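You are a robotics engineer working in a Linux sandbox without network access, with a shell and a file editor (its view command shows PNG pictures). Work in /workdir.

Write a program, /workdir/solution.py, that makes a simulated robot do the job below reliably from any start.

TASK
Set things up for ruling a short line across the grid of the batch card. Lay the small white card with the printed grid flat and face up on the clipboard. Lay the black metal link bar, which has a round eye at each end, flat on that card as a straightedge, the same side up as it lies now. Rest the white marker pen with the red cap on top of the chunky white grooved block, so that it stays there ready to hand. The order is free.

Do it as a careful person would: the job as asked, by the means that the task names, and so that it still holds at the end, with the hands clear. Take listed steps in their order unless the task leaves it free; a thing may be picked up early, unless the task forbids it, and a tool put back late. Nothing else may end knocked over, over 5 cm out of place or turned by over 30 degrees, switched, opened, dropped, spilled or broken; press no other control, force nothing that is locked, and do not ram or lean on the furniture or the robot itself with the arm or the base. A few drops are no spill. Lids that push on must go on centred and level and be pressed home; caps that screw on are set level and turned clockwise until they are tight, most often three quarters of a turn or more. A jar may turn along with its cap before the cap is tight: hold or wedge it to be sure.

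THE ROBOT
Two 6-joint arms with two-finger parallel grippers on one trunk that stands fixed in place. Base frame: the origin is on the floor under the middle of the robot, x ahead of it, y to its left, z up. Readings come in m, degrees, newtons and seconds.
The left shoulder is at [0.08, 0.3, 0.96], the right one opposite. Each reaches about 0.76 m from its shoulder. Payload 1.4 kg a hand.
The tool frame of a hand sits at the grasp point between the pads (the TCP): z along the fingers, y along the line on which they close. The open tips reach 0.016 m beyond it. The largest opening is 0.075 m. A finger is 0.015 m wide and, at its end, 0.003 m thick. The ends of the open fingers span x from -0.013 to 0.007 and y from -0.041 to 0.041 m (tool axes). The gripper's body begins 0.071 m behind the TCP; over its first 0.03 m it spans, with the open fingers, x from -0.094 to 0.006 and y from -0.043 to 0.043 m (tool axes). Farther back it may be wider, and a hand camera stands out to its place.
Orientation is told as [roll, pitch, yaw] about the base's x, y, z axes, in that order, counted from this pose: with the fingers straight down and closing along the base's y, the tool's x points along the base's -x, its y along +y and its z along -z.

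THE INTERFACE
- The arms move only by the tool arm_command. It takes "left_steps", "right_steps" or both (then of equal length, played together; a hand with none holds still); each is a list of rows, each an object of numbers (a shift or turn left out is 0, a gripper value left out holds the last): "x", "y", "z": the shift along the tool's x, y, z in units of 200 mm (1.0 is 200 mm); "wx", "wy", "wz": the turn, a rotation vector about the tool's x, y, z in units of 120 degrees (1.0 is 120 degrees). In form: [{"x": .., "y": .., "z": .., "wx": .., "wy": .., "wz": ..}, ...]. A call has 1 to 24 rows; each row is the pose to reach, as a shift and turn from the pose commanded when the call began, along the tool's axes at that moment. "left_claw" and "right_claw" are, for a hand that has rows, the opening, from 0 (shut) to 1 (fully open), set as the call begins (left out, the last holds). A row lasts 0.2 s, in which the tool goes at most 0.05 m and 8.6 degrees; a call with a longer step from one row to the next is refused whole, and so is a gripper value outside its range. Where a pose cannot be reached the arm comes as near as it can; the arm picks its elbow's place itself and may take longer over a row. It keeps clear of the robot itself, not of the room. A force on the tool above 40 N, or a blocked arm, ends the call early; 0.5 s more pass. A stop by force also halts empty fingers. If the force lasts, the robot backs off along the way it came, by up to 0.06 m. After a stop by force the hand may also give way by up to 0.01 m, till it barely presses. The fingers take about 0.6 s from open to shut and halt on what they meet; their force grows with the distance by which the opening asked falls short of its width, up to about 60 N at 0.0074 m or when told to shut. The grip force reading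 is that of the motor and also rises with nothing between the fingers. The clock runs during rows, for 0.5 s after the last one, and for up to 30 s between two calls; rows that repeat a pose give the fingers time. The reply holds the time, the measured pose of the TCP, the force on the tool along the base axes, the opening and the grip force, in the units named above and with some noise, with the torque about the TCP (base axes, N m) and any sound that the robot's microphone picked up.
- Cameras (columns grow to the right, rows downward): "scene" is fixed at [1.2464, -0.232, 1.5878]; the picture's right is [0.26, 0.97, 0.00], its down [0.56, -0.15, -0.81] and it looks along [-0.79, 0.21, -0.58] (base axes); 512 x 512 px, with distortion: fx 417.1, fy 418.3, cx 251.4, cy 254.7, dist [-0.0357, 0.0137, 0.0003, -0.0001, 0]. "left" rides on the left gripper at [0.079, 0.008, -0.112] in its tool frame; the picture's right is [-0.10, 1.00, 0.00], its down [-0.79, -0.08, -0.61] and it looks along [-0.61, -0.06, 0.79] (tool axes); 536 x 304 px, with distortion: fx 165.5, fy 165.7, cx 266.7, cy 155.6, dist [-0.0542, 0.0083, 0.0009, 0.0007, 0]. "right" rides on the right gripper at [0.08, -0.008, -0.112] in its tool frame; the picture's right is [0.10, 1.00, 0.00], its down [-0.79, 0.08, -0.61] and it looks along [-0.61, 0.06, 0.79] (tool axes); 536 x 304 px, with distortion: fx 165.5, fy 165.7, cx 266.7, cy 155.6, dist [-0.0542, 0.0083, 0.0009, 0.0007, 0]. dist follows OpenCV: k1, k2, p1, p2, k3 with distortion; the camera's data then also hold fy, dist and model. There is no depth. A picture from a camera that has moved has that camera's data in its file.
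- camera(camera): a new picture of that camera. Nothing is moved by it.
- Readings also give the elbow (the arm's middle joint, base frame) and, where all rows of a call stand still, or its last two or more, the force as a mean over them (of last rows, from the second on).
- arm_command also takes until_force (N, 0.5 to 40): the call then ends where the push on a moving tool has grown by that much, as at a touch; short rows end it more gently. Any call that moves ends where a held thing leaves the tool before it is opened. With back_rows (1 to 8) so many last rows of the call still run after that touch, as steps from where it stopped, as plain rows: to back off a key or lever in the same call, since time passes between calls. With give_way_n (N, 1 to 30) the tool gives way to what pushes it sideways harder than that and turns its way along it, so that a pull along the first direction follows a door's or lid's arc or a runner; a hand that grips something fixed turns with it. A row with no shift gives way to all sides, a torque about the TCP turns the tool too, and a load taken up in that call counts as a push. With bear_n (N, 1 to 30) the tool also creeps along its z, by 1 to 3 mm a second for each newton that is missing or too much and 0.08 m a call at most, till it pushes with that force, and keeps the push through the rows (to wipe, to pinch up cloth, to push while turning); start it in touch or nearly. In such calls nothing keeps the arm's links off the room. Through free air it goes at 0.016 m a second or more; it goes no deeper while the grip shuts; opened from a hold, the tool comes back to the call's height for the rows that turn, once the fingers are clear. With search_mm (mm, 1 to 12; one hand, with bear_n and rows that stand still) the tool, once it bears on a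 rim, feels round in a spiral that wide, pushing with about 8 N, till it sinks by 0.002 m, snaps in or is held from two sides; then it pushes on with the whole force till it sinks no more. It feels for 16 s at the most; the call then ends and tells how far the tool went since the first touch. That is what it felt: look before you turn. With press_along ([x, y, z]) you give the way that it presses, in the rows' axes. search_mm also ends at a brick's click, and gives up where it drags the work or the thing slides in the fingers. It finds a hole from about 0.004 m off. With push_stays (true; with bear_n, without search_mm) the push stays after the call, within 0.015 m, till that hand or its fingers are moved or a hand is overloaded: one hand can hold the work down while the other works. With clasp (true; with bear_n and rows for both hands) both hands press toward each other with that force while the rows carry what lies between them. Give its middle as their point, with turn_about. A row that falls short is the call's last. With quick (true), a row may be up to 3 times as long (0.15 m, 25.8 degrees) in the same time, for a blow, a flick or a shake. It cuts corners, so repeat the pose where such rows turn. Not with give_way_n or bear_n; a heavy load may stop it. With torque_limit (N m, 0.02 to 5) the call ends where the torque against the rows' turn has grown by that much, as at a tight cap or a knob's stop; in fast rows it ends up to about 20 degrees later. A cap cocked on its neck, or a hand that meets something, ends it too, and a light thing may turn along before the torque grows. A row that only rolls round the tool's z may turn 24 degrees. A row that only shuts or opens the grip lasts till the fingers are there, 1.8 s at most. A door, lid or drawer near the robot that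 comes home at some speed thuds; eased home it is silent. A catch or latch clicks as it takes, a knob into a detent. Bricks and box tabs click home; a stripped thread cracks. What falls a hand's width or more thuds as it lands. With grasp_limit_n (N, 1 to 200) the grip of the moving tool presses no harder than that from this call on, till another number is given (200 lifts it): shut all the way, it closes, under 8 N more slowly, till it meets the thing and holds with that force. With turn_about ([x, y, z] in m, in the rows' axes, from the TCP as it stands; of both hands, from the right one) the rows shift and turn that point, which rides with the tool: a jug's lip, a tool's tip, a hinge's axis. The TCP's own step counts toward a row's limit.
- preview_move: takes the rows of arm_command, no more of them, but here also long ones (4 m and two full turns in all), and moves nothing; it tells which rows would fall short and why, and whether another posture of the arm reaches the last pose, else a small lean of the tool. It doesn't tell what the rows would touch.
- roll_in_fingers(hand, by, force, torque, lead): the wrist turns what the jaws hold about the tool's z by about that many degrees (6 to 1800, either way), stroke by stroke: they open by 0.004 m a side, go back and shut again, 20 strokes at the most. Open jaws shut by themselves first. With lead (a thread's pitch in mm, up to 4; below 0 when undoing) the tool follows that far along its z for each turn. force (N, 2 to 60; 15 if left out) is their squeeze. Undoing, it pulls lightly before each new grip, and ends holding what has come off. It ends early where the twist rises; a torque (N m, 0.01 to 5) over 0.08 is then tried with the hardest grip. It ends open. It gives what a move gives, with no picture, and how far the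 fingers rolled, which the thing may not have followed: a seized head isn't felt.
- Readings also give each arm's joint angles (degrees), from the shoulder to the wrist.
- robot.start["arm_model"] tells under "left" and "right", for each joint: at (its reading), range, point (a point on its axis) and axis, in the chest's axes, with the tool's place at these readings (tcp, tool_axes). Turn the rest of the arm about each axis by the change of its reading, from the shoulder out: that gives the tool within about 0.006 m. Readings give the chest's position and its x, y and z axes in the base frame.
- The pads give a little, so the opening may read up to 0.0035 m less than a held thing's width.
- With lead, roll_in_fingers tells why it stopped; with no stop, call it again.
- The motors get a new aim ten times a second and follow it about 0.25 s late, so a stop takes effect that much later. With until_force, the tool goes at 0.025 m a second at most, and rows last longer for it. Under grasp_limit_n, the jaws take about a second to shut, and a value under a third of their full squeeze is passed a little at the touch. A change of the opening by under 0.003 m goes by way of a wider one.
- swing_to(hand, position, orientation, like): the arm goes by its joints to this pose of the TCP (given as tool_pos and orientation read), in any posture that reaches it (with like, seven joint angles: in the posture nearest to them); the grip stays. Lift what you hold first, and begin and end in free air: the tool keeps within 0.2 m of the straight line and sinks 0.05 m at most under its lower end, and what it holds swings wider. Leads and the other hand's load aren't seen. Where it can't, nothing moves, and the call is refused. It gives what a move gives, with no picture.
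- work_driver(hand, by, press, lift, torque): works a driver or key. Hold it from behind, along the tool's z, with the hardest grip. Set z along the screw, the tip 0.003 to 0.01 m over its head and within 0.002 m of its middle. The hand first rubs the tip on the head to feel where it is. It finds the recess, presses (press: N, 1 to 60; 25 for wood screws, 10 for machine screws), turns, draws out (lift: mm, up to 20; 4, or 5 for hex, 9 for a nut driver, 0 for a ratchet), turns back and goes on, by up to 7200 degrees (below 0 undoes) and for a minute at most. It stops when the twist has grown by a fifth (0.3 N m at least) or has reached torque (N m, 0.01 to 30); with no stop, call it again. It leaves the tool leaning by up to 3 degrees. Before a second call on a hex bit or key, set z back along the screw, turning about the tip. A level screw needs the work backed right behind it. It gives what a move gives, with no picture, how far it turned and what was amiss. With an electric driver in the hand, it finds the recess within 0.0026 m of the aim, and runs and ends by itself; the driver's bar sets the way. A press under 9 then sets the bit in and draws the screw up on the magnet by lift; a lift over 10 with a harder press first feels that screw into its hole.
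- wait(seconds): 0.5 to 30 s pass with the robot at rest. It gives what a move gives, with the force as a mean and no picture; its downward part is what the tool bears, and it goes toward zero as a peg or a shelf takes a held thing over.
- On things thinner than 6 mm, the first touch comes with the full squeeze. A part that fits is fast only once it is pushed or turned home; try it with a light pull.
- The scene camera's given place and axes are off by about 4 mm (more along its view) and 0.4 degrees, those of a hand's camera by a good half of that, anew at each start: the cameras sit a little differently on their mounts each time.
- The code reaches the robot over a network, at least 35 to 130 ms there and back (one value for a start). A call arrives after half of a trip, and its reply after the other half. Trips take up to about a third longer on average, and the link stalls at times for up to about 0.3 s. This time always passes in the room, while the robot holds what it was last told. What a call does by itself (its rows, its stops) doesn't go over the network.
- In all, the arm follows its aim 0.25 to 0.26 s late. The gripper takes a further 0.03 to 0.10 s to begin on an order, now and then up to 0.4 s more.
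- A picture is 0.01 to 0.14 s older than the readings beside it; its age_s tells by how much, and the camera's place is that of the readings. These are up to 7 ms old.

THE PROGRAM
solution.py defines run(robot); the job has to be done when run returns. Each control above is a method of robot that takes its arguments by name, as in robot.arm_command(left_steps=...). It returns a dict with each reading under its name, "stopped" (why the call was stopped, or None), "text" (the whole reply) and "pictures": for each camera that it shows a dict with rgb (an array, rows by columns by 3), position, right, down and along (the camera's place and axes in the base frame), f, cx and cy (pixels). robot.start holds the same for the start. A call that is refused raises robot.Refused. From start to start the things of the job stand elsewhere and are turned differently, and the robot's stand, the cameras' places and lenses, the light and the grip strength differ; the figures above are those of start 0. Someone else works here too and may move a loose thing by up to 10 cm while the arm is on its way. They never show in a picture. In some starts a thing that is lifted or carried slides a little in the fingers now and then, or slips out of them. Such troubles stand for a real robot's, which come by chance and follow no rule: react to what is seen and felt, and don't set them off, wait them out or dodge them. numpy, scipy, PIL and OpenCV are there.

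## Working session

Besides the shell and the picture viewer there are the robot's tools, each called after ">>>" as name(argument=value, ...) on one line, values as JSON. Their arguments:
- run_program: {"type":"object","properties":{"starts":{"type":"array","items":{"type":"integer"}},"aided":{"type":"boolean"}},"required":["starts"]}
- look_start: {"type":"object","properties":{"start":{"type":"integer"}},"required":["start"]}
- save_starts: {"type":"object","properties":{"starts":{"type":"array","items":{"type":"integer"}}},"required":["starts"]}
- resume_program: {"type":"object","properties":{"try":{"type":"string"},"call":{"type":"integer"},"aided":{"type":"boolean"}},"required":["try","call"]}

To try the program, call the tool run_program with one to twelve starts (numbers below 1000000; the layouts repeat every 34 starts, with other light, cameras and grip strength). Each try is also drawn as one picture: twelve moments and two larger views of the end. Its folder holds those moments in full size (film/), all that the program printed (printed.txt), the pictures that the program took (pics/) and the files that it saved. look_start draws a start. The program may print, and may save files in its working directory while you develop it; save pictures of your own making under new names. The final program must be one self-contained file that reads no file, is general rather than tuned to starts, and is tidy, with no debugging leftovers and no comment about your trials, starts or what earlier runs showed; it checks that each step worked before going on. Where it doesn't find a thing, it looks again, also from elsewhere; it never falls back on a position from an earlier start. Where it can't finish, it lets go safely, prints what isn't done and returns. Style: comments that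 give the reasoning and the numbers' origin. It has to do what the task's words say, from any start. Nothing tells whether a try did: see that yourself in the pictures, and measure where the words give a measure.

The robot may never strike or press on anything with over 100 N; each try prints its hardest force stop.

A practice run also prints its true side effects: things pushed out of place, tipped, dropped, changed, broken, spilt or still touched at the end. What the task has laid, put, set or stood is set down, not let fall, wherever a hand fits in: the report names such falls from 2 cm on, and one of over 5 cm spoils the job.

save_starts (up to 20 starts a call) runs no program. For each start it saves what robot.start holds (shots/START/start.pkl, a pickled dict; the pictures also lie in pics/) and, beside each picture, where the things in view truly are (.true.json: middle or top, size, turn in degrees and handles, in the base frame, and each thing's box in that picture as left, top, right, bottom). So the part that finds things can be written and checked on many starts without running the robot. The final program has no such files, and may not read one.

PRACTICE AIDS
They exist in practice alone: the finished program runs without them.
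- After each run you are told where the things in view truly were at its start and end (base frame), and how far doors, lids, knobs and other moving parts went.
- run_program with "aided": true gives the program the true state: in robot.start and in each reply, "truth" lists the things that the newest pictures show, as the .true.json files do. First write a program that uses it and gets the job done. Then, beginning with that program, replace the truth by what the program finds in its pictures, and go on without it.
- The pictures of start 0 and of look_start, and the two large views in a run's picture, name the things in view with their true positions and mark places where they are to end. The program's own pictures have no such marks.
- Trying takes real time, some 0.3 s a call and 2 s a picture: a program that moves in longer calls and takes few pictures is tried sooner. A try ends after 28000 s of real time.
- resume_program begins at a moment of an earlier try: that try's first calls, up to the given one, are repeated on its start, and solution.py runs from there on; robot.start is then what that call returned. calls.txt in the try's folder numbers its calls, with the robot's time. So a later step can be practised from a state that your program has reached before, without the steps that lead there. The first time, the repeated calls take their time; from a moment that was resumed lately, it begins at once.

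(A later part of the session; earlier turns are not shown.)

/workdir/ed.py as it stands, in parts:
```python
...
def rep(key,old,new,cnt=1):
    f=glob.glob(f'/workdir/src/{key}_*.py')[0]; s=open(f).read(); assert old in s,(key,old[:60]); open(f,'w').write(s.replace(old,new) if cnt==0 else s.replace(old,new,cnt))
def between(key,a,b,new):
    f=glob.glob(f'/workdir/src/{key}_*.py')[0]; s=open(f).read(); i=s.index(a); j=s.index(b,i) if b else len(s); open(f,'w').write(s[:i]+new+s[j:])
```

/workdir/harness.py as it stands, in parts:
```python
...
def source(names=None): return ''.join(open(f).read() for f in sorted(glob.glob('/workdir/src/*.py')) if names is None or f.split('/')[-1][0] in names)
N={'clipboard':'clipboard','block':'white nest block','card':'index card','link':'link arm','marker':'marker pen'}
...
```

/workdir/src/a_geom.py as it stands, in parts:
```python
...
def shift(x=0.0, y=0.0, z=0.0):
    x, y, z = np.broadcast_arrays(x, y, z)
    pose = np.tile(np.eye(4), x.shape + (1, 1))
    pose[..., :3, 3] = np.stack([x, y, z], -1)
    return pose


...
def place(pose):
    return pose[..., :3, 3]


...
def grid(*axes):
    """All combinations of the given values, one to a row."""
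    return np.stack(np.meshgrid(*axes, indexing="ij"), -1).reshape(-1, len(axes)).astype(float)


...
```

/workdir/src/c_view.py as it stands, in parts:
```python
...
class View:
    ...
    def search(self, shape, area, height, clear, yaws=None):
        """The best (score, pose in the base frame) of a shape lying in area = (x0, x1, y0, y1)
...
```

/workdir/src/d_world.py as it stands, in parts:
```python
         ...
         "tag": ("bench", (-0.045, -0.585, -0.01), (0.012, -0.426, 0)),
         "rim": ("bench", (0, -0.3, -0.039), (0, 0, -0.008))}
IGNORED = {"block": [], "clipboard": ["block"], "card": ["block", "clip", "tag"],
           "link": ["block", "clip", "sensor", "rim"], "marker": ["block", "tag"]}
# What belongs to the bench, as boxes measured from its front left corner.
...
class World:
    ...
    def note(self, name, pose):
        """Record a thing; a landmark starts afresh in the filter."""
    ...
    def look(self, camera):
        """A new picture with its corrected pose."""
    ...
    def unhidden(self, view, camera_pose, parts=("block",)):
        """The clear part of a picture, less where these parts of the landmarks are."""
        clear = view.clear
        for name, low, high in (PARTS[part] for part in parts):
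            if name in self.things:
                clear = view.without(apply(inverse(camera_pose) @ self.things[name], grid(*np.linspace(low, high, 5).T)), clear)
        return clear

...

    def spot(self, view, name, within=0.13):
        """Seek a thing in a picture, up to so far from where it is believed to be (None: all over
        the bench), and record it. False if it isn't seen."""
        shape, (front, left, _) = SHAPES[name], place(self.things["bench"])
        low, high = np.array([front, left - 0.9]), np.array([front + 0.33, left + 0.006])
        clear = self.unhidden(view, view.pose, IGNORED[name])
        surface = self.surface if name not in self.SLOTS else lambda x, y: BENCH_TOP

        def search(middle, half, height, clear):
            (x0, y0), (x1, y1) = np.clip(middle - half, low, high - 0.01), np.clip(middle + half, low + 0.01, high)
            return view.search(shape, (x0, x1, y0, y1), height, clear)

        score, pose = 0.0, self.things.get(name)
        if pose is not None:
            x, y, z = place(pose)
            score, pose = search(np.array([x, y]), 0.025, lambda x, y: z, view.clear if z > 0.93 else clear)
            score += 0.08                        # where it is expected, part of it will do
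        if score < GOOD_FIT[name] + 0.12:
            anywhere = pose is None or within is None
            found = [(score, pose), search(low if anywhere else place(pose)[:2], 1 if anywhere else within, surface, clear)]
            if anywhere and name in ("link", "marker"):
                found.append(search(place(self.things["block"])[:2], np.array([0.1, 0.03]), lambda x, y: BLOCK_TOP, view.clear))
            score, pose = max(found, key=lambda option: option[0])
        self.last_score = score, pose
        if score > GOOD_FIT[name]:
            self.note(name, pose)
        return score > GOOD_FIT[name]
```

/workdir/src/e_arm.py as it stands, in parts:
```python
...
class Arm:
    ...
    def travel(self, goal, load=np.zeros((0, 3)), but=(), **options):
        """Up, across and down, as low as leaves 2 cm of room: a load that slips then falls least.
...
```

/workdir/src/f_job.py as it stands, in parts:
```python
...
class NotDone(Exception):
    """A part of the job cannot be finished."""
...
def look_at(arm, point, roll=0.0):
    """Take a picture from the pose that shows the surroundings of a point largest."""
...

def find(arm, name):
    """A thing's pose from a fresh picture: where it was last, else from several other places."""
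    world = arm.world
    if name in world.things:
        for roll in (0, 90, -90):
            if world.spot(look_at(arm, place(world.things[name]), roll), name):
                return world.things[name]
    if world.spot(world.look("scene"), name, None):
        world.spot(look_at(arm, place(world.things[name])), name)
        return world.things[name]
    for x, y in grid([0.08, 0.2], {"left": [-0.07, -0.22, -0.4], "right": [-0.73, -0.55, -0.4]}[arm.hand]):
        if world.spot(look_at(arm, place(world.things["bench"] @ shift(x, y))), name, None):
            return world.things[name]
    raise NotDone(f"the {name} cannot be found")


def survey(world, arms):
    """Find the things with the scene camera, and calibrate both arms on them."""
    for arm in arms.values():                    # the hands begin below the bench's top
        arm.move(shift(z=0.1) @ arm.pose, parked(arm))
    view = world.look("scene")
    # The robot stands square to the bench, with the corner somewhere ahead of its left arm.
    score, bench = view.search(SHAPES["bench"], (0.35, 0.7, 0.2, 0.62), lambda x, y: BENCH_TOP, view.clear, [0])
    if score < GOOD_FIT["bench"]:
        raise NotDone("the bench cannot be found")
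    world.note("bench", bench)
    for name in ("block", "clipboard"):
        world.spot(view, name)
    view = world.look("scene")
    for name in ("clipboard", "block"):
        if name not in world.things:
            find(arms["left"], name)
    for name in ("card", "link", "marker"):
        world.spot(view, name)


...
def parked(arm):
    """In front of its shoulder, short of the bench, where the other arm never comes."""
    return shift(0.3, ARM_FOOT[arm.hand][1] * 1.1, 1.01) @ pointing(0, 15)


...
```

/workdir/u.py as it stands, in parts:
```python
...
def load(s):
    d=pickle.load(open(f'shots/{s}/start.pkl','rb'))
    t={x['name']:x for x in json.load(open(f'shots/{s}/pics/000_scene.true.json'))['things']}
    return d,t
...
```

```bash
cd /workdir && cat src/g_rods.py src/h_run.py; cat harness.py devsol.py ed.py bench.py show.py pics.py
```

```text
# ------------------------------------------------------------------------------------------
# Link and marker. They lie near the end of the left arm's reach, where the hand has to be
# tilted forward and can turn but little, so the grip is chosen to suit both ends of the way.
# ------------------------------------------------------------------------------------------

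# Where a thing can be held: (place along it, width there, greatest skew of the fingers, cost).
# The link's round eyes can be gripped from any side, but only serve to draw it nearer.
HOLDS = {"link": [(0.004, 0.016, 0, 0), (-0.008, 0.015, 0, 0.4), (-0.018, 0.015, 0, 1.5),
                  (-0.0485, 0.022, 45, 12), (0.043, 0.032, 45, 12)],
         "marker": [(x, 0.018, 0, (x / 0.022)**2) for x in (-0.052, -0.04, -0.025, -0.012, 0, 0.008, 0.033, 0.043, 0.054)]}
MIDDLE_HEIGHT = {"link": 0.007, "marker": 0.009}
EASY_LEAN = {"link": 8, "marker": 14}            # a round barrel minds a sideways lean less
CHEAP_ENOUGH = 9


def grips(name):
    """Tool poses in the thing's frame with the lower fingertip on the bench; widths; costs."""
    along, width, cost, skew, end, tilt, lean = np.vstack([
        grid(x, width, cost, np.arange(-skew, skew + 1, 15), [0, 180], np.arange(-15, 52, 3), np.arange(-45, 46, 5))
        for x, width, skew, cost in HOLDS[name]]).T
    leaned = lying(along, 0, MIDDLE_HEIGHT[name], end + skew) @ turn("x", lean)
    poses = leaned @ pointing(0, tilt) @ shift(0, 0, -0.01)
    lowest = apply(poses, [(0.007, 0, 0.016), (-0.005, 0, 0.016)])[..., 2].min(1) - abs(poses[:, 2, 1]) * (width / 2 + 0.003)
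    poses[:, :3, 3] -= leaned[:, :3, 2] * (lowest / leaned[:, 2, 2])[:, None]
    return poses, width, cost + (lean / EASY_LEAN[name])**2 + (skew / 30)**2 + ((tilt - 28) / 35)**2


def awkwardness(arm, poses, widths, but):
    """A cost for hand poses that are nearly out of reach or close to something."""
    reach, room = arm.reach(poses), np.full(poses.shape[:-2], -1.0)
    widths = np.broadcast_to(widths, room.shape)
    for width in np.unique(widths):
        chosen = (widths == width) & (reach > 0.001)
        room[chosen] = hand_room(arm.world, poses[chosen], width, but)
    return (np.maximum(0.012 - reach, 0) / 0.005)**2 + (np.maximum(0.012 - room, 0) / 0.004)**2


def final_places(world, name):
    """Poses in which the thing may end, and their costs."""
    if name == "link":                           # along the card; up to 24 degrees off it still lies wholly on it
        x, y, skew, end = grid([-0.008, 0, 0.008], 0, np.arange(-42, 43, 6), [0, 180]).T
        return world.things["card"] @ lying(x, y, 0.0015, skew + end), (skew / 12)**2 + (x / 0.008)**2
    x, end = grid(np.arange(-0.04, 0.041, 0.01), [0, 180]).T         # along the block's low lane
    return world.things["block"] @ lying(x, -0.02, BLOCK_TOP - BENCH_TOP, end), (x / 0.035)**2


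def handy_places(world, name):
    """Free places on the bench at which the thing can be gripped anew, and their costs."""
    x, y, skew, end = grid(np.arange(0.075, 0.24, 0.03), np.arange(-0.13, -0.04, 0.02), np.arange(-60, 61, 20), [0, 180]).T
    poses = world.things["bench"] @ lying(x, y, 0, skew + end)
    outline = grid(np.linspace(-1, 1, 9), [-1, 1], 0) * (*HALF_SIZE[name], 0)
    room = clearance(poses, outline, world.obstacles([name])[1:])
    cost = ((skew / 12)**2 + (np.maximum(place(poses)[:, 0] - 0.62, 0) / 0.02)**2 + ((y + 0.07) / 0.03)**2
            + (np.maximum(0.04 - room, 0) / 0.01)**2 + norm(place(poses - world.things[name]), axis=1) / 0.1)
    keep = np.flatnonzero(room > 0.008)
    keep = keep[np.argsort(cost[keep] - (skew[keep] / 12)**2)[:84]]
    return poses[keep], cost[keep]


def plan_move(arm, name, places):
    """The cheapest (cost, grip, width) that takes the thing from where it lies to one of the places."""
    poses, widths, costs = grips(name)
    costs = costs + awkwardness(arm, arm.world.things[name] @ poses, widths + 0.018, [name])
    keep = np.argsort(costs)[:500]
    poses, widths, costs = poses[keep], widths[keep], costs[keep]
    goals, goal_costs = places(arm.world, name)
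    but = [name, "block"] if (name, places) == ("marker", final_places) else [name]
    costs = costs + (goal_costs[:, None] + awkwardness(arm, goals[:, None] @ poses, widths + 0.01, but)).min(0, initial=1e9)
    return costs.min(), poses[costs.argmin()], widths[costs.argmin()]


def pick_up(arm, name):
    """Grip the thing and lift it. Returns (grip, width, places), or None if it has to be sought anew."""
    world = arm.world
    thing = world.things[name]
    (cost, grip, width), places = plan_move(arm, name, final_places), final_places
    if cost > CHEAP_ENOUGH:
        nearer = plan_move(arm, name, handy_places)
        if nearer[0] < cost - 3:
            (cost, grip, width), places = nearer, handy_places
    print("pick", name, round(cost, 1), places.__name__, place(grip) * 1000, np.degrees(np.arcsin(grip[2, 1])).round(), np.degrees(np.arctan2(-grip[2, 0], -grip[2, 2])).round())  #DBG
    if cost > 200:
        raise NotDone(f"the {name} lies where the hand cannot get at it")

    def opened(by):
        """The pose that keeps the lower finger of a leaning hand on the bench."""
        return shift(z=abs(grip[2, 1]) * by / 2) @ world.things[name] @ grip

    play = max((0.036, 0.028, 0.022, 0.018), key=lambda by: min(hand_room(world, opened(by), width + by, [name]), 0.01))
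    hover = arm.raised(opened(play), 0.04)
    arm.travel(hover, opening=width + play)
    if not world.spot(world.look(arm.hand), name):
        return None
    drift = difference(world.things[name], thing)
    if norm(drift[:3]) > 0.012 or norm(drift[3:]) > 7:
        return None
    arm.settle(arm.raised(opened(play), 0.025))
    if arm.touch_down(opened(play)) > 0.01:      # a finger stands on the thing
        arm.move(hover)
        return None
    world.look(arm.hand)  #DBG
    if abs(grip[2, 1]) > 0.2:
        arm.grip(width + 0.006)
        arm.touch_down(opened(0.006))
    arm.grip(0, grasp_limit_n=30)
    if abs(arm.width - width) > 0.006:
        arm.grip(width + play)
        arm.move(hover)
        return None
    arm.move(hover, step=0.012)
    return grip, arm.width, places


def set_down(arm, name, grip, width, places):
    """Carry the thing to the best of the places, lower it till it rests, and let go."""
    world = arm.world
    load = apply(inverse(grip), corners(name))
    but = [name, "block"] if (name, places) == ("marker", final_places) else [name]

    def best_place():
        goals, costs = places(world, name)
        return goals[np.argmin(costs + awkwardness(arm, goals @ grip, width + 0.01, but))]

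    for _ in range(3):
        goal = best_place()
        arm.travel(arm.raised(goal @ grip, 0.03), load, [name])
        if arm.width < width - 0.005:
            break
        view = world.look(arm.hand)
        if places is final_places:
            world.spot(view, {"link": "card", "marker": "block"}[name])
        if norm(place(best_place() - goal)) < 0.02:
            break
    if arm.width > width - 0.005:
        goal = best_place()
        arm.settle(arm.raised(goal @ grip, 0.015))
        arm.touch_down(goal @ grip)
        arm.ease_off()
        world.look(arm.hand)  #DBG
    x, y, _ = place(arm.pose @ inverse(grip))
    world.things[name] = goal if arm.width > width - 0.005 else lying(x, y, BENCH_TOP, yaw_of(goal))
    arm.grip(width + 0.012)
    world.look(arm.hand)  #DBG
    # A leaning hand leaves along its fingers, for the lower one lies under the thing's flank.
    side = arm.pose[:3, 1]
    away = shift(*0.025 * ((0, 0, 1) - side * side[2])) @ arm.pose
    arm.nudge(arm.raised(away, 0), arm.raised(away, 0.025), step=0.01)


def in_place(world, name):
    if name == "link":                           # both eyes rest on the card
        eyes = world.local("card", apply(world.things["link"], [(-0.0485, 0, 0), (0.043, 0, 0)]))
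        return (abs(eyes[:, :2]) < HALF_SIZE["card"]).all()
    ends = world.local("block", apply(world.things["marker"], [(-0.04, 0, 0), (0.04, 0, 0)]))
    return (abs(ends[:, :2]) < HALF_SIZE["block"]).all() and ends[0, 2] > 0.03


def lay_rod(arm, name):
    """As with the card, each round begins with a look at where the thing really is."""
    world = arm.world
    for _ in range(10):
        find(arm, name)
        if in_place(world, name):
            return
        hold = pick_up(arm, name)
        if hold:
            set_down(arm, name, *hold)
    raise NotDone(f"the {name} is not in its place")


def run(robot):
    world = World(robot)
    arms = {hand: Arm(world, hand) for hand in ARM_FOOT}
    left, right = arms["left"], arms["right"]
    survey(world, arms)
    calibrate(right)
    lay_card(right)
    right.travel(parked(right))
    calibrate(left)
    find(left, "card")
    for name in sorted(("link", "marker"), key=lambda name: place(find(left, name))[0]):
        lay_rod(left, name)
    left.travel(parked(left))
import sys,pickle,glob,traceback,numpy as np
np.set_printoptions(precision=1,suppress=True,linewidth=220)
def source(names=None): return ''.join(open(f).read() for f in sorted(glob.glob('/workdir/src/*.py')) if names is None or f.split('/')[-1][0] in names)
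N={'clipboard':'clipboard','block':'white nest block','card':'index card','link':'link arm','marker':'marker pen'}
class Rec:
    def __init__(s,robot): s.r=robot; s.log=[('start',{},robot.start)]; s.Refused=robot.Refused; s.start=robot.start; s.T={}; s.upd(robot.start)
    def upd(s,r):
        s.now={t['name']:t for t in r.get('truth',[])}; s.T.update(s.now)
    def __getattr__(s,n):
        def f(**k):
            r=getattr(s.r,n)(**k); s.log.append((n,k,r)); s.upd(r); return r
        return f
    def tr(s,n):
        t=s.now.get(N[n]); return f"{n}={t['centre']} y{t['yaw']} t{t['tilt']}" if t else n+'=?'
    def save(s): pickle.dump(s.log,open('log.pkl','wb'))
def instrument(G):
    A=G['Arm']; play=A.play
    def p2(s,c,opening=None,**k):
        r=play(s,c,opening,**k); rep=s.world.reply; lead=G['difference'](s.command,s.reading)
        who='/'.join(f.name for f in traceback.extract_stack()[-5:-1] if f.name not in('follow','run','<module>','main'))
        print(f"  [{len(s.world.robot.log)-1}] {rep['time_s']:.0f}s {who} n{len(c)}",G['place'](s.pose)*1000,'lead',lead[:3]*1000,f"{np.linalg.norm(lead[3:]):.1f}",'F',np.round(rep[s.hand+'_ft_force']).astype(int),'w',round(s.width*1000,1),rep[s.hand+'_finger_force'],rep['stopped'] or '',*[l for l in rep['text'].split('\n') if not l.startswith(('left_','right_','chest','time','left joints','right joints','truth'))])
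        return r
    A.play=p2
    W=G['World']; look=W.look
    def l2(s,cam):
        v=look(s,cam); s.robot.log[-1][1].update(pose=v.pose,things=dict(s.things),fit=v.fit,width=s.reply.get(cam+'_width'),finds=[])
        print(f"  [{len(s.robot.log)-1}] look {cam} fit {v.fit:.2f}",s.state[s.SLOTS[cam]][-6:]*([1000]*3+[1]*3)); return v
    W.look=l2
    spot=W.spot
    def s2(s,v,name,*a):
        ok=spot(s,v,name,*a); sc,p=s.last_score; t=s.robot.now.get(N[name]); P=G['place'](p)
        s.robot.log[-1][1]['finds'].append((name,sc,p))
        print(f"      spot {name} {'ok' if ok else 'NO'} {sc:.2f}",P*1000,f"{G['yaw_of'](p):.0f}",*(('err',(P[:2]-t['centre'][:2])*1000,f"{G['wrap'](G['yaw_of'](p)-t.get('yaw',0)):.0f} tilt {t.get('tilt')} z {t['centre'][2]}") if t else ()))
        return ok
    W.spot=s2
    def l3(s,cam):
        old=dict(s.robot.T); v=l2(s,cam)
        for n,m in N.items():
            t=s.robot.now.get(m); o=s.__dict__.setdefault('_t',{}).get(m,old.get(m))
            if t: s._t[m]=t
            if t and o and (np.abs(np.subtract(t['centre'],o['centre'])).max()>.0015 or t.get('yaw')!=o.get('yaw') or t.get('tilt')!=o.get('tilt')): print('      TRUE',s.robot.tr(n))
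        return v
    W.look=l3
def main(G,robot):
    out=sys.stdout; sys.stdout=open('out.txt','w',1); r=Rec(robot)
    try: G['real_run'](r)
    except Exception: traceback.print_exc(file=sys.stdout); print(traceback.format_exc()[-300:],file=out)
    finally: r.save()
import sys; sys.path.insert(0,'/workdir')
import harness
open('all.py','w').write(harness.source())
exec(compile(harness.source(),'all.py','exec')); harness.instrument(globals()); real_run=run
def run(robot): harness.main(globals(),robot)
import glob
def rep(key,old,new,cnt=1):
    f=glob.glob(f'/workdir/src/{key}_*.py')[0]; s=open(f).read(); assert old in s,(key,old[:60]); open(f,'w').write(s.replace(old,new) if cnt==0 else s.replace(old,new,cnt))
def between(key,a,b,new):
    f=glob.glob(f'/workdir/src/{key}_*.py')[0]; s=open(f).read(); i=s.index(a); j=s.index(b,i) if b else len(s); open(f,'w').write(s[:i]+new+s[j:])
import os; os.environ['OMP_NUM_THREADS']=os.environ['OPENBLAS_NUM_THREADS']='1'
from harness import *
exec(source('abcd')); cv2.setNumThreads(1)
from multiprocessing import Pool
D=[d for f in sys.argv[1].split(',') for d in pickle.load(open(f'v/{f}.pkl','rb'))]
def one(a):
    i,n=a; d=D[i]; v=View(d['pic']); v.pose=d['pose']; v.clear=np.float32(d['clear']); w=World.__new__(World); w.things={k:d['things'][k] for k in('bench','clipboard','block')}; w.note=lambda *a:0
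    t=d['T'].get(N[n]); vis=0; P=lying(0,0,0,0); st=0
    if t:
        z=t['foot_top_z'][0] if n not in w.SLOTS else .9; P=lying(*t['centre'][:2],z,t.get('yaw',0)); cl=v.clear if n=='block' or z>.93 else w.unhidden(v,v.pose)
        vis=v.sample(cl,v.outline(SHAPES[n].edges,inverse(v.pose)@P)[0]).mean()
        if n in w.SLOTS: del w.things[n]
        x,y,_=place(P); st,p=v.search(SHAPES[n],(x-.009,x+.01,y-.009,y+.01),lambda x,y:z,cl,[yaw_of(P)]); e=difference(p,P)
    w.spot(v,n,None); sg,p=w.last_score; e=difference(p,P); hit=norm(e[:2])<.025 and abs(e[5])<10
    return d['tag'],vis,st,sg,hit,(place(inverse(w.things['bench'])@p)[:2]*1000).round().astype(int),norm(e[:2])<.06
with Pool(2) as pool:
  for n in sys.argv[2:]:
    I=[i for i,d in enumerate(D) if d['cam']=='scene' or (n=='card' and (d['cam']=='right' or i%2)) or (n in('link','marker') and d['cam']=='left') or (n in('block','clipboard') and i%4==0)]
    R=pool.map(one,[(i,n) for i in I[::int(os.environ.get('K',1))]]); V=[r for r in R if r[1]>.85]
    print(n,len(R),'visible',len(V),'true pct',np.percentile([r[2] for r in V],[0,5,25,50]).round(2).tolist(),'lowest',[r[0] for r in sorted(V,key=lambda r:r[2])[:4]])
    print('   missed',[f'{r[0]}:{r[2]:.2f}/{r[3]:.2f}' for r in V if not r[4]][:12])
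    print('   false',[f"{r[0]}:{r[3]:.2f}{'near' if r[6] else r[5]}" for r in sorted([r for r in R if not r[4]],key=lambda r:-r[3])[:7]],flush=True)
import os; os.environ['OMP_NUM_THREADS']=os.environ['OPENBLAS_NUM_THREADS']='1'
from harness import *
exec(source('abcd'))
from u import save,tile
D={d['tag']:d for f in sys.argv[1].split(',') for d in pickle.load(open(f'v/{f}.pkl','rb'))}; ims=[]
for a in sys.argv[2:]:
    n,tag=a.split(':'); d=D[tag]; v=View(d['pic']); v.pose=d['pose']; v.clear=np.float32(d['clear']); w=World.__new__(World); w.things={k:d['things'][k] for k in('bench','clipboard','block') if k!=n}; w.note=lambda *a:0
    w.spot(v,n,None); sg,p=w.last_score; uv=v.outline(SHAPES[n].edges,inverse(v.pose)@p)[0]; c=uv.mean(0); k=3 if d['cam']=='scene' else 1.5
    M=np.array([[k,0,160-k*c[0]],[0,k,130-k*c[1]]]); im=cv2.warpAffine(np.asarray(d['pic']['rgb']),M,(320,260),flags=cv2.INTER_CUBIC)
    for q in uv: cv2.circle(im,tuple(np.int32(M@[*q,1]).tolist()),1,(0,255,0),-1)
    cv2.putText(im,f'{a} {sg:.2f}',(3,14),0,.5,(255,255,0),1); ims.append(im)
save('v/a.png',tile(ims,5))
import sys,glob
from u import *
d=sys.argv[1] if len(sys.argv)>1 else sorted(glob.glob('runs/*'))[-1]
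L=pickle.load(open(d+'/log.pkl','rb'))
ims=[(p['rgb'][::-1,::-1] if c!='scene' else cv2.resize(p['rgb'][230:420,60:395],(536,304))) for n,k,r in L if n=='camera' for c,p in r['pictures'].items()]
save('v/a.png',tile(ims[-16:],4))
```

View /workdir/start0/pics/000_scene.png

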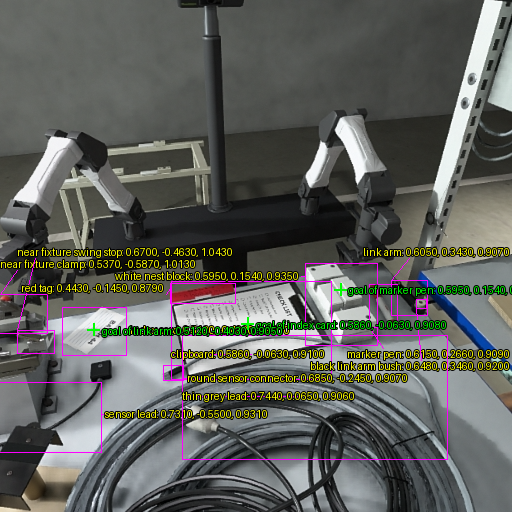

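```bash
cd /workdir && cat > t4.py <<'E'
from harness import *
exec(source('abcd'))
D=pickle.load(open('v/ds0.pkl','rb'))
R={}
for d in D:
    if d['cam']!='scene': continue
    b=place(d['things']['bench'])
    row=[]
    for n,m in N.items():
        t=d['T'].get(m)
        if t: R.setdefault(n,[]).append([*(np.array(t['centre'][:2])-b[:2])*1000,t.get('yaw',0)]); row.append(f"{n[:3]} {R[n][-1][0]:4.0f},{R[n][-1][1]:5.0f},{R[n][-1][2]:4.0f}")
    if int(''.join(c for c in d['tag'] if c.isdigit()))<34: print(d['tag'],(b[:2]*1000).round(),' | '.join(row))
for n in R: print(n,np.min(R[n],0),np.max(R[n],0))
E
python3 t4.py; cat mkds.py
```

```text
s0 [450. 356.] cli  136, -419,   2 | blo  145, -202,   0 | car   62, -759, -42 | lin  155,  -13,   4 | mar  165,  -90, 173
s1 [501. 457.] cli  135, -420,   2 | blo  144, -203,   0 | car   90, -720,-143 | lin  165,  -23,  12 | mar   69, -116,  -4
s2 [500. 407.] cli  136, -420,   2 | blo  145, -203,   0 | car  106, -721, 168 | lin  232,  -50,-155 | mar   63,  -95,-176
s3 [450. 457.] cli  105, -411, 179 | blo   92, -189,-180 | car   71, -735, -53 | lin  177,  -36, 175 | mar   57,  -60, -88
s4 [450. 407.] cli  136, -419,   2 | blo  109, -190, 176 | car   60, -722,   5 | lin  107,  -42,   0 | mar   67,  -90,  -1
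s5 [451. 357.] cli  110, -428,-179 | blo  143, -191, 172 | car   64, -683, -84 | lin  165,  -23,   5 | mar  108, -102,   1
s6 [450. 407.] cli  135, -419,   2 | blo  127, -183, 173 | car  107, -672, 176 | lin  194,  -26,  -2 | mar  120, -107,   0
s7 [500. 407.] cli  115, -410,   1 | blo  134, -168,   5 | car   67, -791,-160 | lin  226,  -34,-175 | mar  137,  -94,-179
s8 [500. 407.] cli  136, -420,   2 | blo  133, -195,  -2 | car   75, -745,  32 | lin  153,  -59,   5 | mar  120, -107,   0
s9 [500. 407.] cli  136, -420,   2 | blo  147, -184,  -1 | car   78, -756,  47 | lin   62,  -50,  11 | mar  217,  -44,-138
s10 [500. 457.] cli  136, -419,   2 | blo   97, -174, 180 | car   88, -694,  88 | lin  172,  -35,  27 | mar  120, -107,   0
s11 [501. 407.] cli  135, -420,   2 | blo  144, -203,   0 | car   76, -719, -64 | lin  142,  -34, 141 | mar  119, -107,   0
s12 [500. 357.] cli  136, -420,   2 | blo  145, -203,   0 | car  105, -694, -37 | lin  157,  -37, -14 | mar   68, -113, 171
s13 [500. 407.] cli  136, -420,   2 | blo  145, -203,   0 | car   94, -721,  91 | lin   78,  -32,   1 | mar  185,  -68,  68
s14 [500. 407.] cli  136, -420,   2 | blo  145, -203,   0 | car   54, -751, 141 | lin   69,  -66,  95 | mar  201,  -96, 172
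s15 [450. 357.] cli  136, -420,   2 | blo  145, -203,   0 | car   69, -787, -30 | lin   77,  -45, 171 | mar   69, -105,-171
s16 [450. 407.] cli  136, -420,   2 | blo  136, -188,-178 | car   68, -715,  78 | lin   91,  -33, 168 | mar  120, -107,   0
s17 [500. 407.] cli  136, -420,   2 | blo  145, -203,   0 | car   69, -796,  96 | lin  244,  -19, 176 | mar  197, -100, 166
s18 [500. 407.] cli  136, -419,   2 | blo   84, -189,   2 | car   55, -765, 174 | lin  190,  -30,-168 | mar   96,  -49, -90
s19 [500. 357.] cli  136, -420,   2 | blo  145, -203,   0 | car   76, -774, -67 | lin   83,  -78, -31 | mar  201,  -67, -79
s20 [550. 407.] cli  136, -420,   2 | blo  145, -203,   0 | car  129, -708, -87 | lin   52,  -17, -10 | mar  191, -110,  -9
s21 [450. 457.] cli  136, -420,   2 | blo  145, -203,   0 | car   90, -710,  55 | lin  236,  -58, 167 | mar   79, -109,  25
s22 [551. 407.] cli  135, -420,   2 | blo  144, -203,   0 | car   70, -723,  45 | lin   69,  -37, -22 | mar  174,  -77, -86
s23 [500. 407.] cli  136, -420,   2 | blo  145, -203,   0 | car   73, -696, 168 | lin  151,  -50,  18 | mar   98, -127,-179
s24 [501. 457.] cli  135, -420,   2 | blo  144, -203,   0 | car   91, -711,-128 | lin  106,  -42,   0 | mar   85, -106,  16
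s25 [450. 457.] cli  136, -420,   2 | blo  145, -203,   0 | car   80, -767,-108 | lin  231,  -48,  49 | mar   66,  -93,   5
s26 [500. 407.] cli  136, -420,   2 | blo  145, -203,   0 | car  101, -695, 102 | lin  152,  -21,   1 | mar  138, -109, 177
s27 [500. 407.] cli  136, -419,   2 | blo   88, -190,   7 | car  108, -771,  59 | lin   46,  -36, 171 | mar  149, -100, 178
s28 [451. 357.] cli  135, -420,   2 | blo  144, -203,   0 | car   97, -718, 172 | lin   76,  -42, 152 | mar  219,  -82,-138
s29 [500. 357.] cli  136, -420,   2 | blo  145, -203,   0 | car   87, -674,-121 | lin  202,  -49, 177 | mar   77,  -78,  56
s30 [550. 457.] cli  136, -420,   2 | blo  145, -203,   0 | car   74, -783,  89 | lin   40,  -85,  65 | mar  180, -115,  -6
s31 [450. 357.] cli  136, -420,   2 | blo  145, -203,   0 | car   88, -737,-113 | lin   59,  -30, -23 | mar  120, -107,   0
s32 [501. 407.] cli  135, -419,   2 | blo  113, -187,  -4 | car   52, -693,  -9 | lin   95,  -33,   0 | mar  119, -107,   0
s33 [550. 407.] cli  136, -420,   2 | blo  145, -203,   0 | car   83, -661,-177 | lin  161,  -32, 146 | mar   35,  -75,  74
clipboard [ 104.5 -428.  -179. ] [ 136.1 -410.1  179. ]
block [  83.6 -203.7 -180. ] [ 146.9 -168.1  180. ]
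card [  52.4 -796.1 -177. ] [ 128.9 -660.7  176. ]
link [  39.9  -84.8 -175. ] [244.  -13.5 177. ]
marker [  34.6 -127.1 -179. ] [219.4 -44.3 178. ]
from harness import *
exec(source('abcd'))
from u import load
class R:
    def camera(s,camera): return s.r
D=[]
def init(d,T):
    r=R(); r.start=r.r=d; w=World(r); o=np.array(T['red tag']['centre'][:2])-[.493,-.095]+[.5,.407]; w.note('bench',lying(*o,.9,0))
    for n in('clipboard','block'): w.note(n,lying(*T[N[n]]['centre'][:2],.9,T[N[n]]['yaw'])@shift(0,-.0075*(n=='clipboard')))
    w.spread[:9,:9]*=.02; return r,w
def add(tag,cam,pic,v,w,T): D.append(dict(tag=tag,cam=cam,pic=pic,pose=v.pose,clear=v.clear>0,things=dict(w.things),T=T))
for s in range(40):
    d,T=load(s); r,w=init(d,T); add(f's{s}','scene',d['pictures']['scene'],w.look('scene'),w,T)
for s in(2,4,11,21):
    L=pickle.load(open(f'runs/005_start{s}/log.pkl','rb')); T={t['name']:t for t in L[0][2]['truth']}; r,w=init(L[0][2],T)
    for i,(n,k,rep) in enumerate(L):
        if n=='camera' and k['camera']!='scene': r.r=rep; add(f'{s}.{i}',k['camera'],rep['pictures'][k['camera']],w.look(k['camera']),w,T)
pickle.dump(D,open('v/ds0.pkl','wb'))
```

```bash
cd /workdir && cat > e1.py <<'E'
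from ed import *
rep('d','''         "rim": ("bench", (0, -0.3, -0.039), (0, 0, -0.008))}
IGNORED = {"block": [], "clipboard": ["block"], "card": ["block", "clip", "tag"],
           "link": ["block", "clip", "sensor", "rim"], "marker": ["block", "tag"]}''','''         "rim": ("bench", (0, -0.3, -0.039), (0, 0, -0.008)),
         "coil": ("bench", (0.28, -0.7, 0), (0.6, -0.25, 0))}
IGNORED = {"block": [], "clipboard": ["block"], "card": ["block", "clip", "tag", "sensor", "coil"],
           "link": ["block", "clip", "sensor", "rim", "coil"], "marker": ["block", "tag"]}
# The stretches of the bench, from its left end, that are searched one by one, and the one in
# which each thing is kept.
STRETCHES = [(-0.16, 0.006), (-0.3, -0.14), (-0.6, -0.28), (-0.86, -0.58)]
USUAL_STRETCH = {"link": 0, "marker": 0, "block": 1, "clipboard": 2, "card": 3}''')
between('d','    def spot(',None,'''    def spot(self, view, name, within=0.13):
        """Seek a thing in a picture, up to so far from where it is believed to be (None: all over
        the bench), and record it. False if it isn't seen."""
        corner, pose = place(self.things["bench"])[:2], self.things.get(name)
        clear = self.unhidden(view, view.pose, IGNORED[name])
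        surface = self.surface if name not in self.SLOTS else lambda x, y: BENCH_TOP

        def searches():
            """(middle, half size, height, bonus), the likeliest first. Where a thing is expected,
            part of it will do; where it has no business, it has to show clearly."""
            if pose is not None:
                yield place(pose)[:2], 0.025, lambda x, y: place(pose)[2], 0.08
                yield place(pose)[:2], within or 0.13, surface, 0.0
            if pose is None or within is None:
                for index in np.argsort(abs(np.arange(len(STRETCHES)) - USUAL_STRETCH[name])):
                    right, left = STRETCHES[index]
                    yield (corner + (0.16, (left + right) / 2), (0.16, (left - right) / 2), surface,
                           0.0 if index == USUAL_STRETCH[name] else -0.06)
                if name in ("link", "marker"):
                    yield place(self.things["block"])[:2], (0.1, 0.03), lambda x, y: BLOCK_TOP, -0.06

        best = (0.0, pose)
        for middle, half, height, bonus in searches():
            x0, y0 = np.clip(middle - half, corner + (0, -0.9), corner + (0.32, 0))
            x1, y1 = np.clip(middle + half, corner + (0.01, -0.89), corner + (0.33, 0.006))
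            score, found = view.search(SHAPES[name], (x0, x1, y0, y1), height,
                                       view.clear if np.max(height(*middle[:, None])) > 0.93 else clear)
            best = max(best, (score + bonus, found), key=lambda option: option[0])
            if best[0] > GOOD_FIT[name] + 0.12:
                break
        self.last_score = best  #DBG
        if best[0] > GOOD_FIT[name]:
            self.note(name, best[1])
        return best[0] > GOOD_FIT[name]
''')
between('f','def find(','def survey(','''def find(arm, name):
    """A thing's pose from a fresh, close picture: where it was last, else from several other places."""
    world = arm.world

    def seen_close(roll=0):
        return name in world.things and world.spot(look_at(arm, place(world.things[name]), roll), name)

    def other_views():
        arm.travel(parked(arm))
        yield world.look("scene")
        for x, y in grid([0.08, 0.2], {"left": [-0.07, -0.22, -0.4], "right": [-0.73, -0.55, -0.4]}[arm.hand]):
            yield look_at(arm, place(world.things["bench"] @ shift(x, y)))

    if any(map(seen_close, (0, 90, -90))) or any(world.spot(view, name, None) and seen_close() for view in other_views()):
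        return world.things[name]
    raise NotDone(f"the {name} cannot be found")


''')
E
python3 e1.py && time python3 bench.py ds0 card link marker
```

```text
card 102 visible 69 true pct [0.24, 0.45, 0.67, 0.76] lowest ['s6', '21.23', 's21', '4.23']
   missed ['s6:0.24/0.50', 's21:0.32/0.47', '2.8:0.59/0.48', '2.26:0.45/0.50', '4.23:0.45/0.54', '21.23:0.26/0.53']
   false ['11.32:0.56[   5 -418]', '21.61:0.55[   5 -418]', '4.29:0.55[   5 -426]', '2.61:0.54[   4 -411]', '21.29:0.54[   6 -424]', '4.23:0.54[   3 -382]', '21.23:0.53[   5 -410]']
link 84 visible 58 true pct [0.55, 0.58, 0.77, 0.8] lowest ['2.11', '2.35', '2.5', '2.20']
   missed ['s14:0.71/0.72', 's19:0.81/0.64', '2.5:0.56/0.61', '2.11:0.55/0.55', '2.20:0.58/0.57', '2.35:0.56/0.60']
   false ['s14:0.72near', 's19:0.64near', '2.8:0.63[34  7]', '21.32:0.63[133   2]', '2.5:0.61[ 332 -144]', '2.35:0.60[ 331 -144]', '21.23:0.60[  36 -811]']
marker 84 visible 49 true pct [0.78, 0.79, 0.81, 0.83] lowest ['11.35', '11.5', 's33', '21.8']
   missed []
   false ['s4:0.68[  47 -149]', '11.8:0.58near', 's30:0.50[ 148 -171]', '21.32:0.48[  -1 -177]', '4.11:0.45[ 151 -115]', '4.20:0.45[ 143 -120]', '2.23:0.43[   9 -494]']
real	2m50.326s
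user	5m9.309s
sys	0m2.177s
```

```bash
cd /workdir && python3 show.py ds0 card:s6 card:s21 card:21.23 card:4.23 card:2.26 link:s14 link:s19 link:2.5 link:2.11 link:2.20
```

```text
(no output)
```

View /workdir/v/a.png

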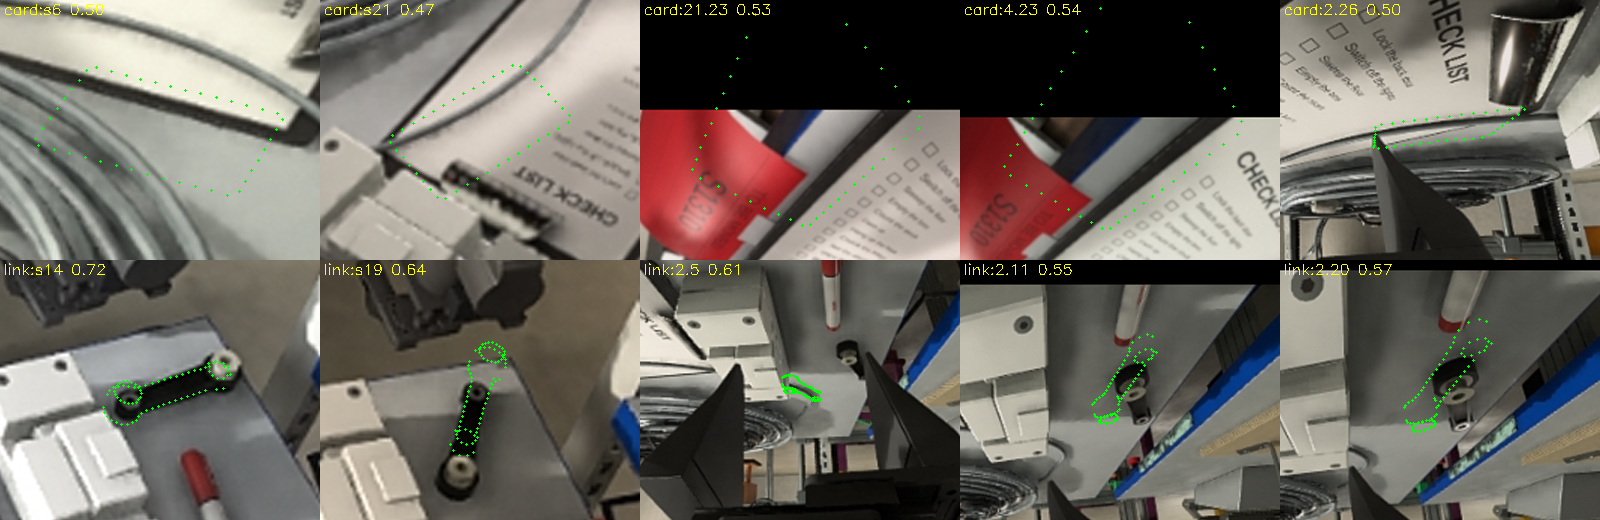

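>>> run_program(starts=[0], aided=true)

```text
start 0: the program ran to its end; ended at 210 s after 124 calls; force stops 0; side effects: none; picture: runs/010_start0/film.png
truly, at the start (base frame, m): index card middle [0.512, -0.403, 0.901], turned -42.0 degrees; clipboard middle [0.586, -0.063, 0.91], turned 2.0 degrees; link arm middle [0.605, 0.343, 0.907], turned 4.0 degrees; marker pen middle [0.615, 0.266, 0.909], turned 173.0 degrees; white nest block middle [0.595, 0.154, 0.935], turned 0.0 degrees; near fixture clamp middle [0.537, -0.587, 1.013], turned to 31.0 degrees (shut 0.0, open 95.0); black link arm bush middle [0.648, 0.346, 0.92], slid to 0.0 (shut 0.0, open 0.01); near fixture swing stop middle [0.67, -0.463, 1.043], turned to -90.0 degrees (shut -90.0, open 0.0); red tag middle [0.443, -0.145, 0.879], turned 0.0 degrees; sensor lead middle [0.731, -0.55, 0.931]; thin grey lead middle [0.744, 0.065, 0.906]; round sensor connector middle [0.685, -0.245, 0.907], turned 9.0 degrees
truly, at the end (base frame, m): index card middle [0.558, -0.028, 0.906], turned -38.0 degrees; clipboard middle [0.584, -0.063, 0.91], turned 2.0 degrees; link arm middle [0.57, -0.037, 0.914], turned -38.0 degrees; marker pen middle [0.588, 0.131, 0.969], turned 180.0 degrees; white nest block middle [0.595, 0.154, 0.935], turned 0.0 degrees; red tag middle [0.443, -0.145, 0.879], turned 0.0 degrees; near fixture clamp middle [0.537, -0.587, 1.013], turned to 31.0 degrees (shut 0.0, open 95.0); near fixture swing stop middle [0.67, -0.463, 1.043], turned to -90.0 degrees (shut -90.0, open 0.0); round sensor connector middle [0.683, -0.246, 0.907], turned 10.0 degrees; black link arm bush middle [0.604, -0.064, 0.926], slid to 0.0 (shut 0.0, open 0.01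)
truly, parts that move: near fixture clamp turns from 0 (shut) to 95 (open) degrees: 31 at the start, 31 to 31 on the way, 31 at the end; black link arm bush slides from 0 (shut) to 10 (open) mm: 0 at the start, 0 to 0 on the way, 0 at the end; near fixture swing stop turns from -90 (shut) to 0 (open) degrees: -90 at the start, -90 to -90 on the way, -90 at the end
```

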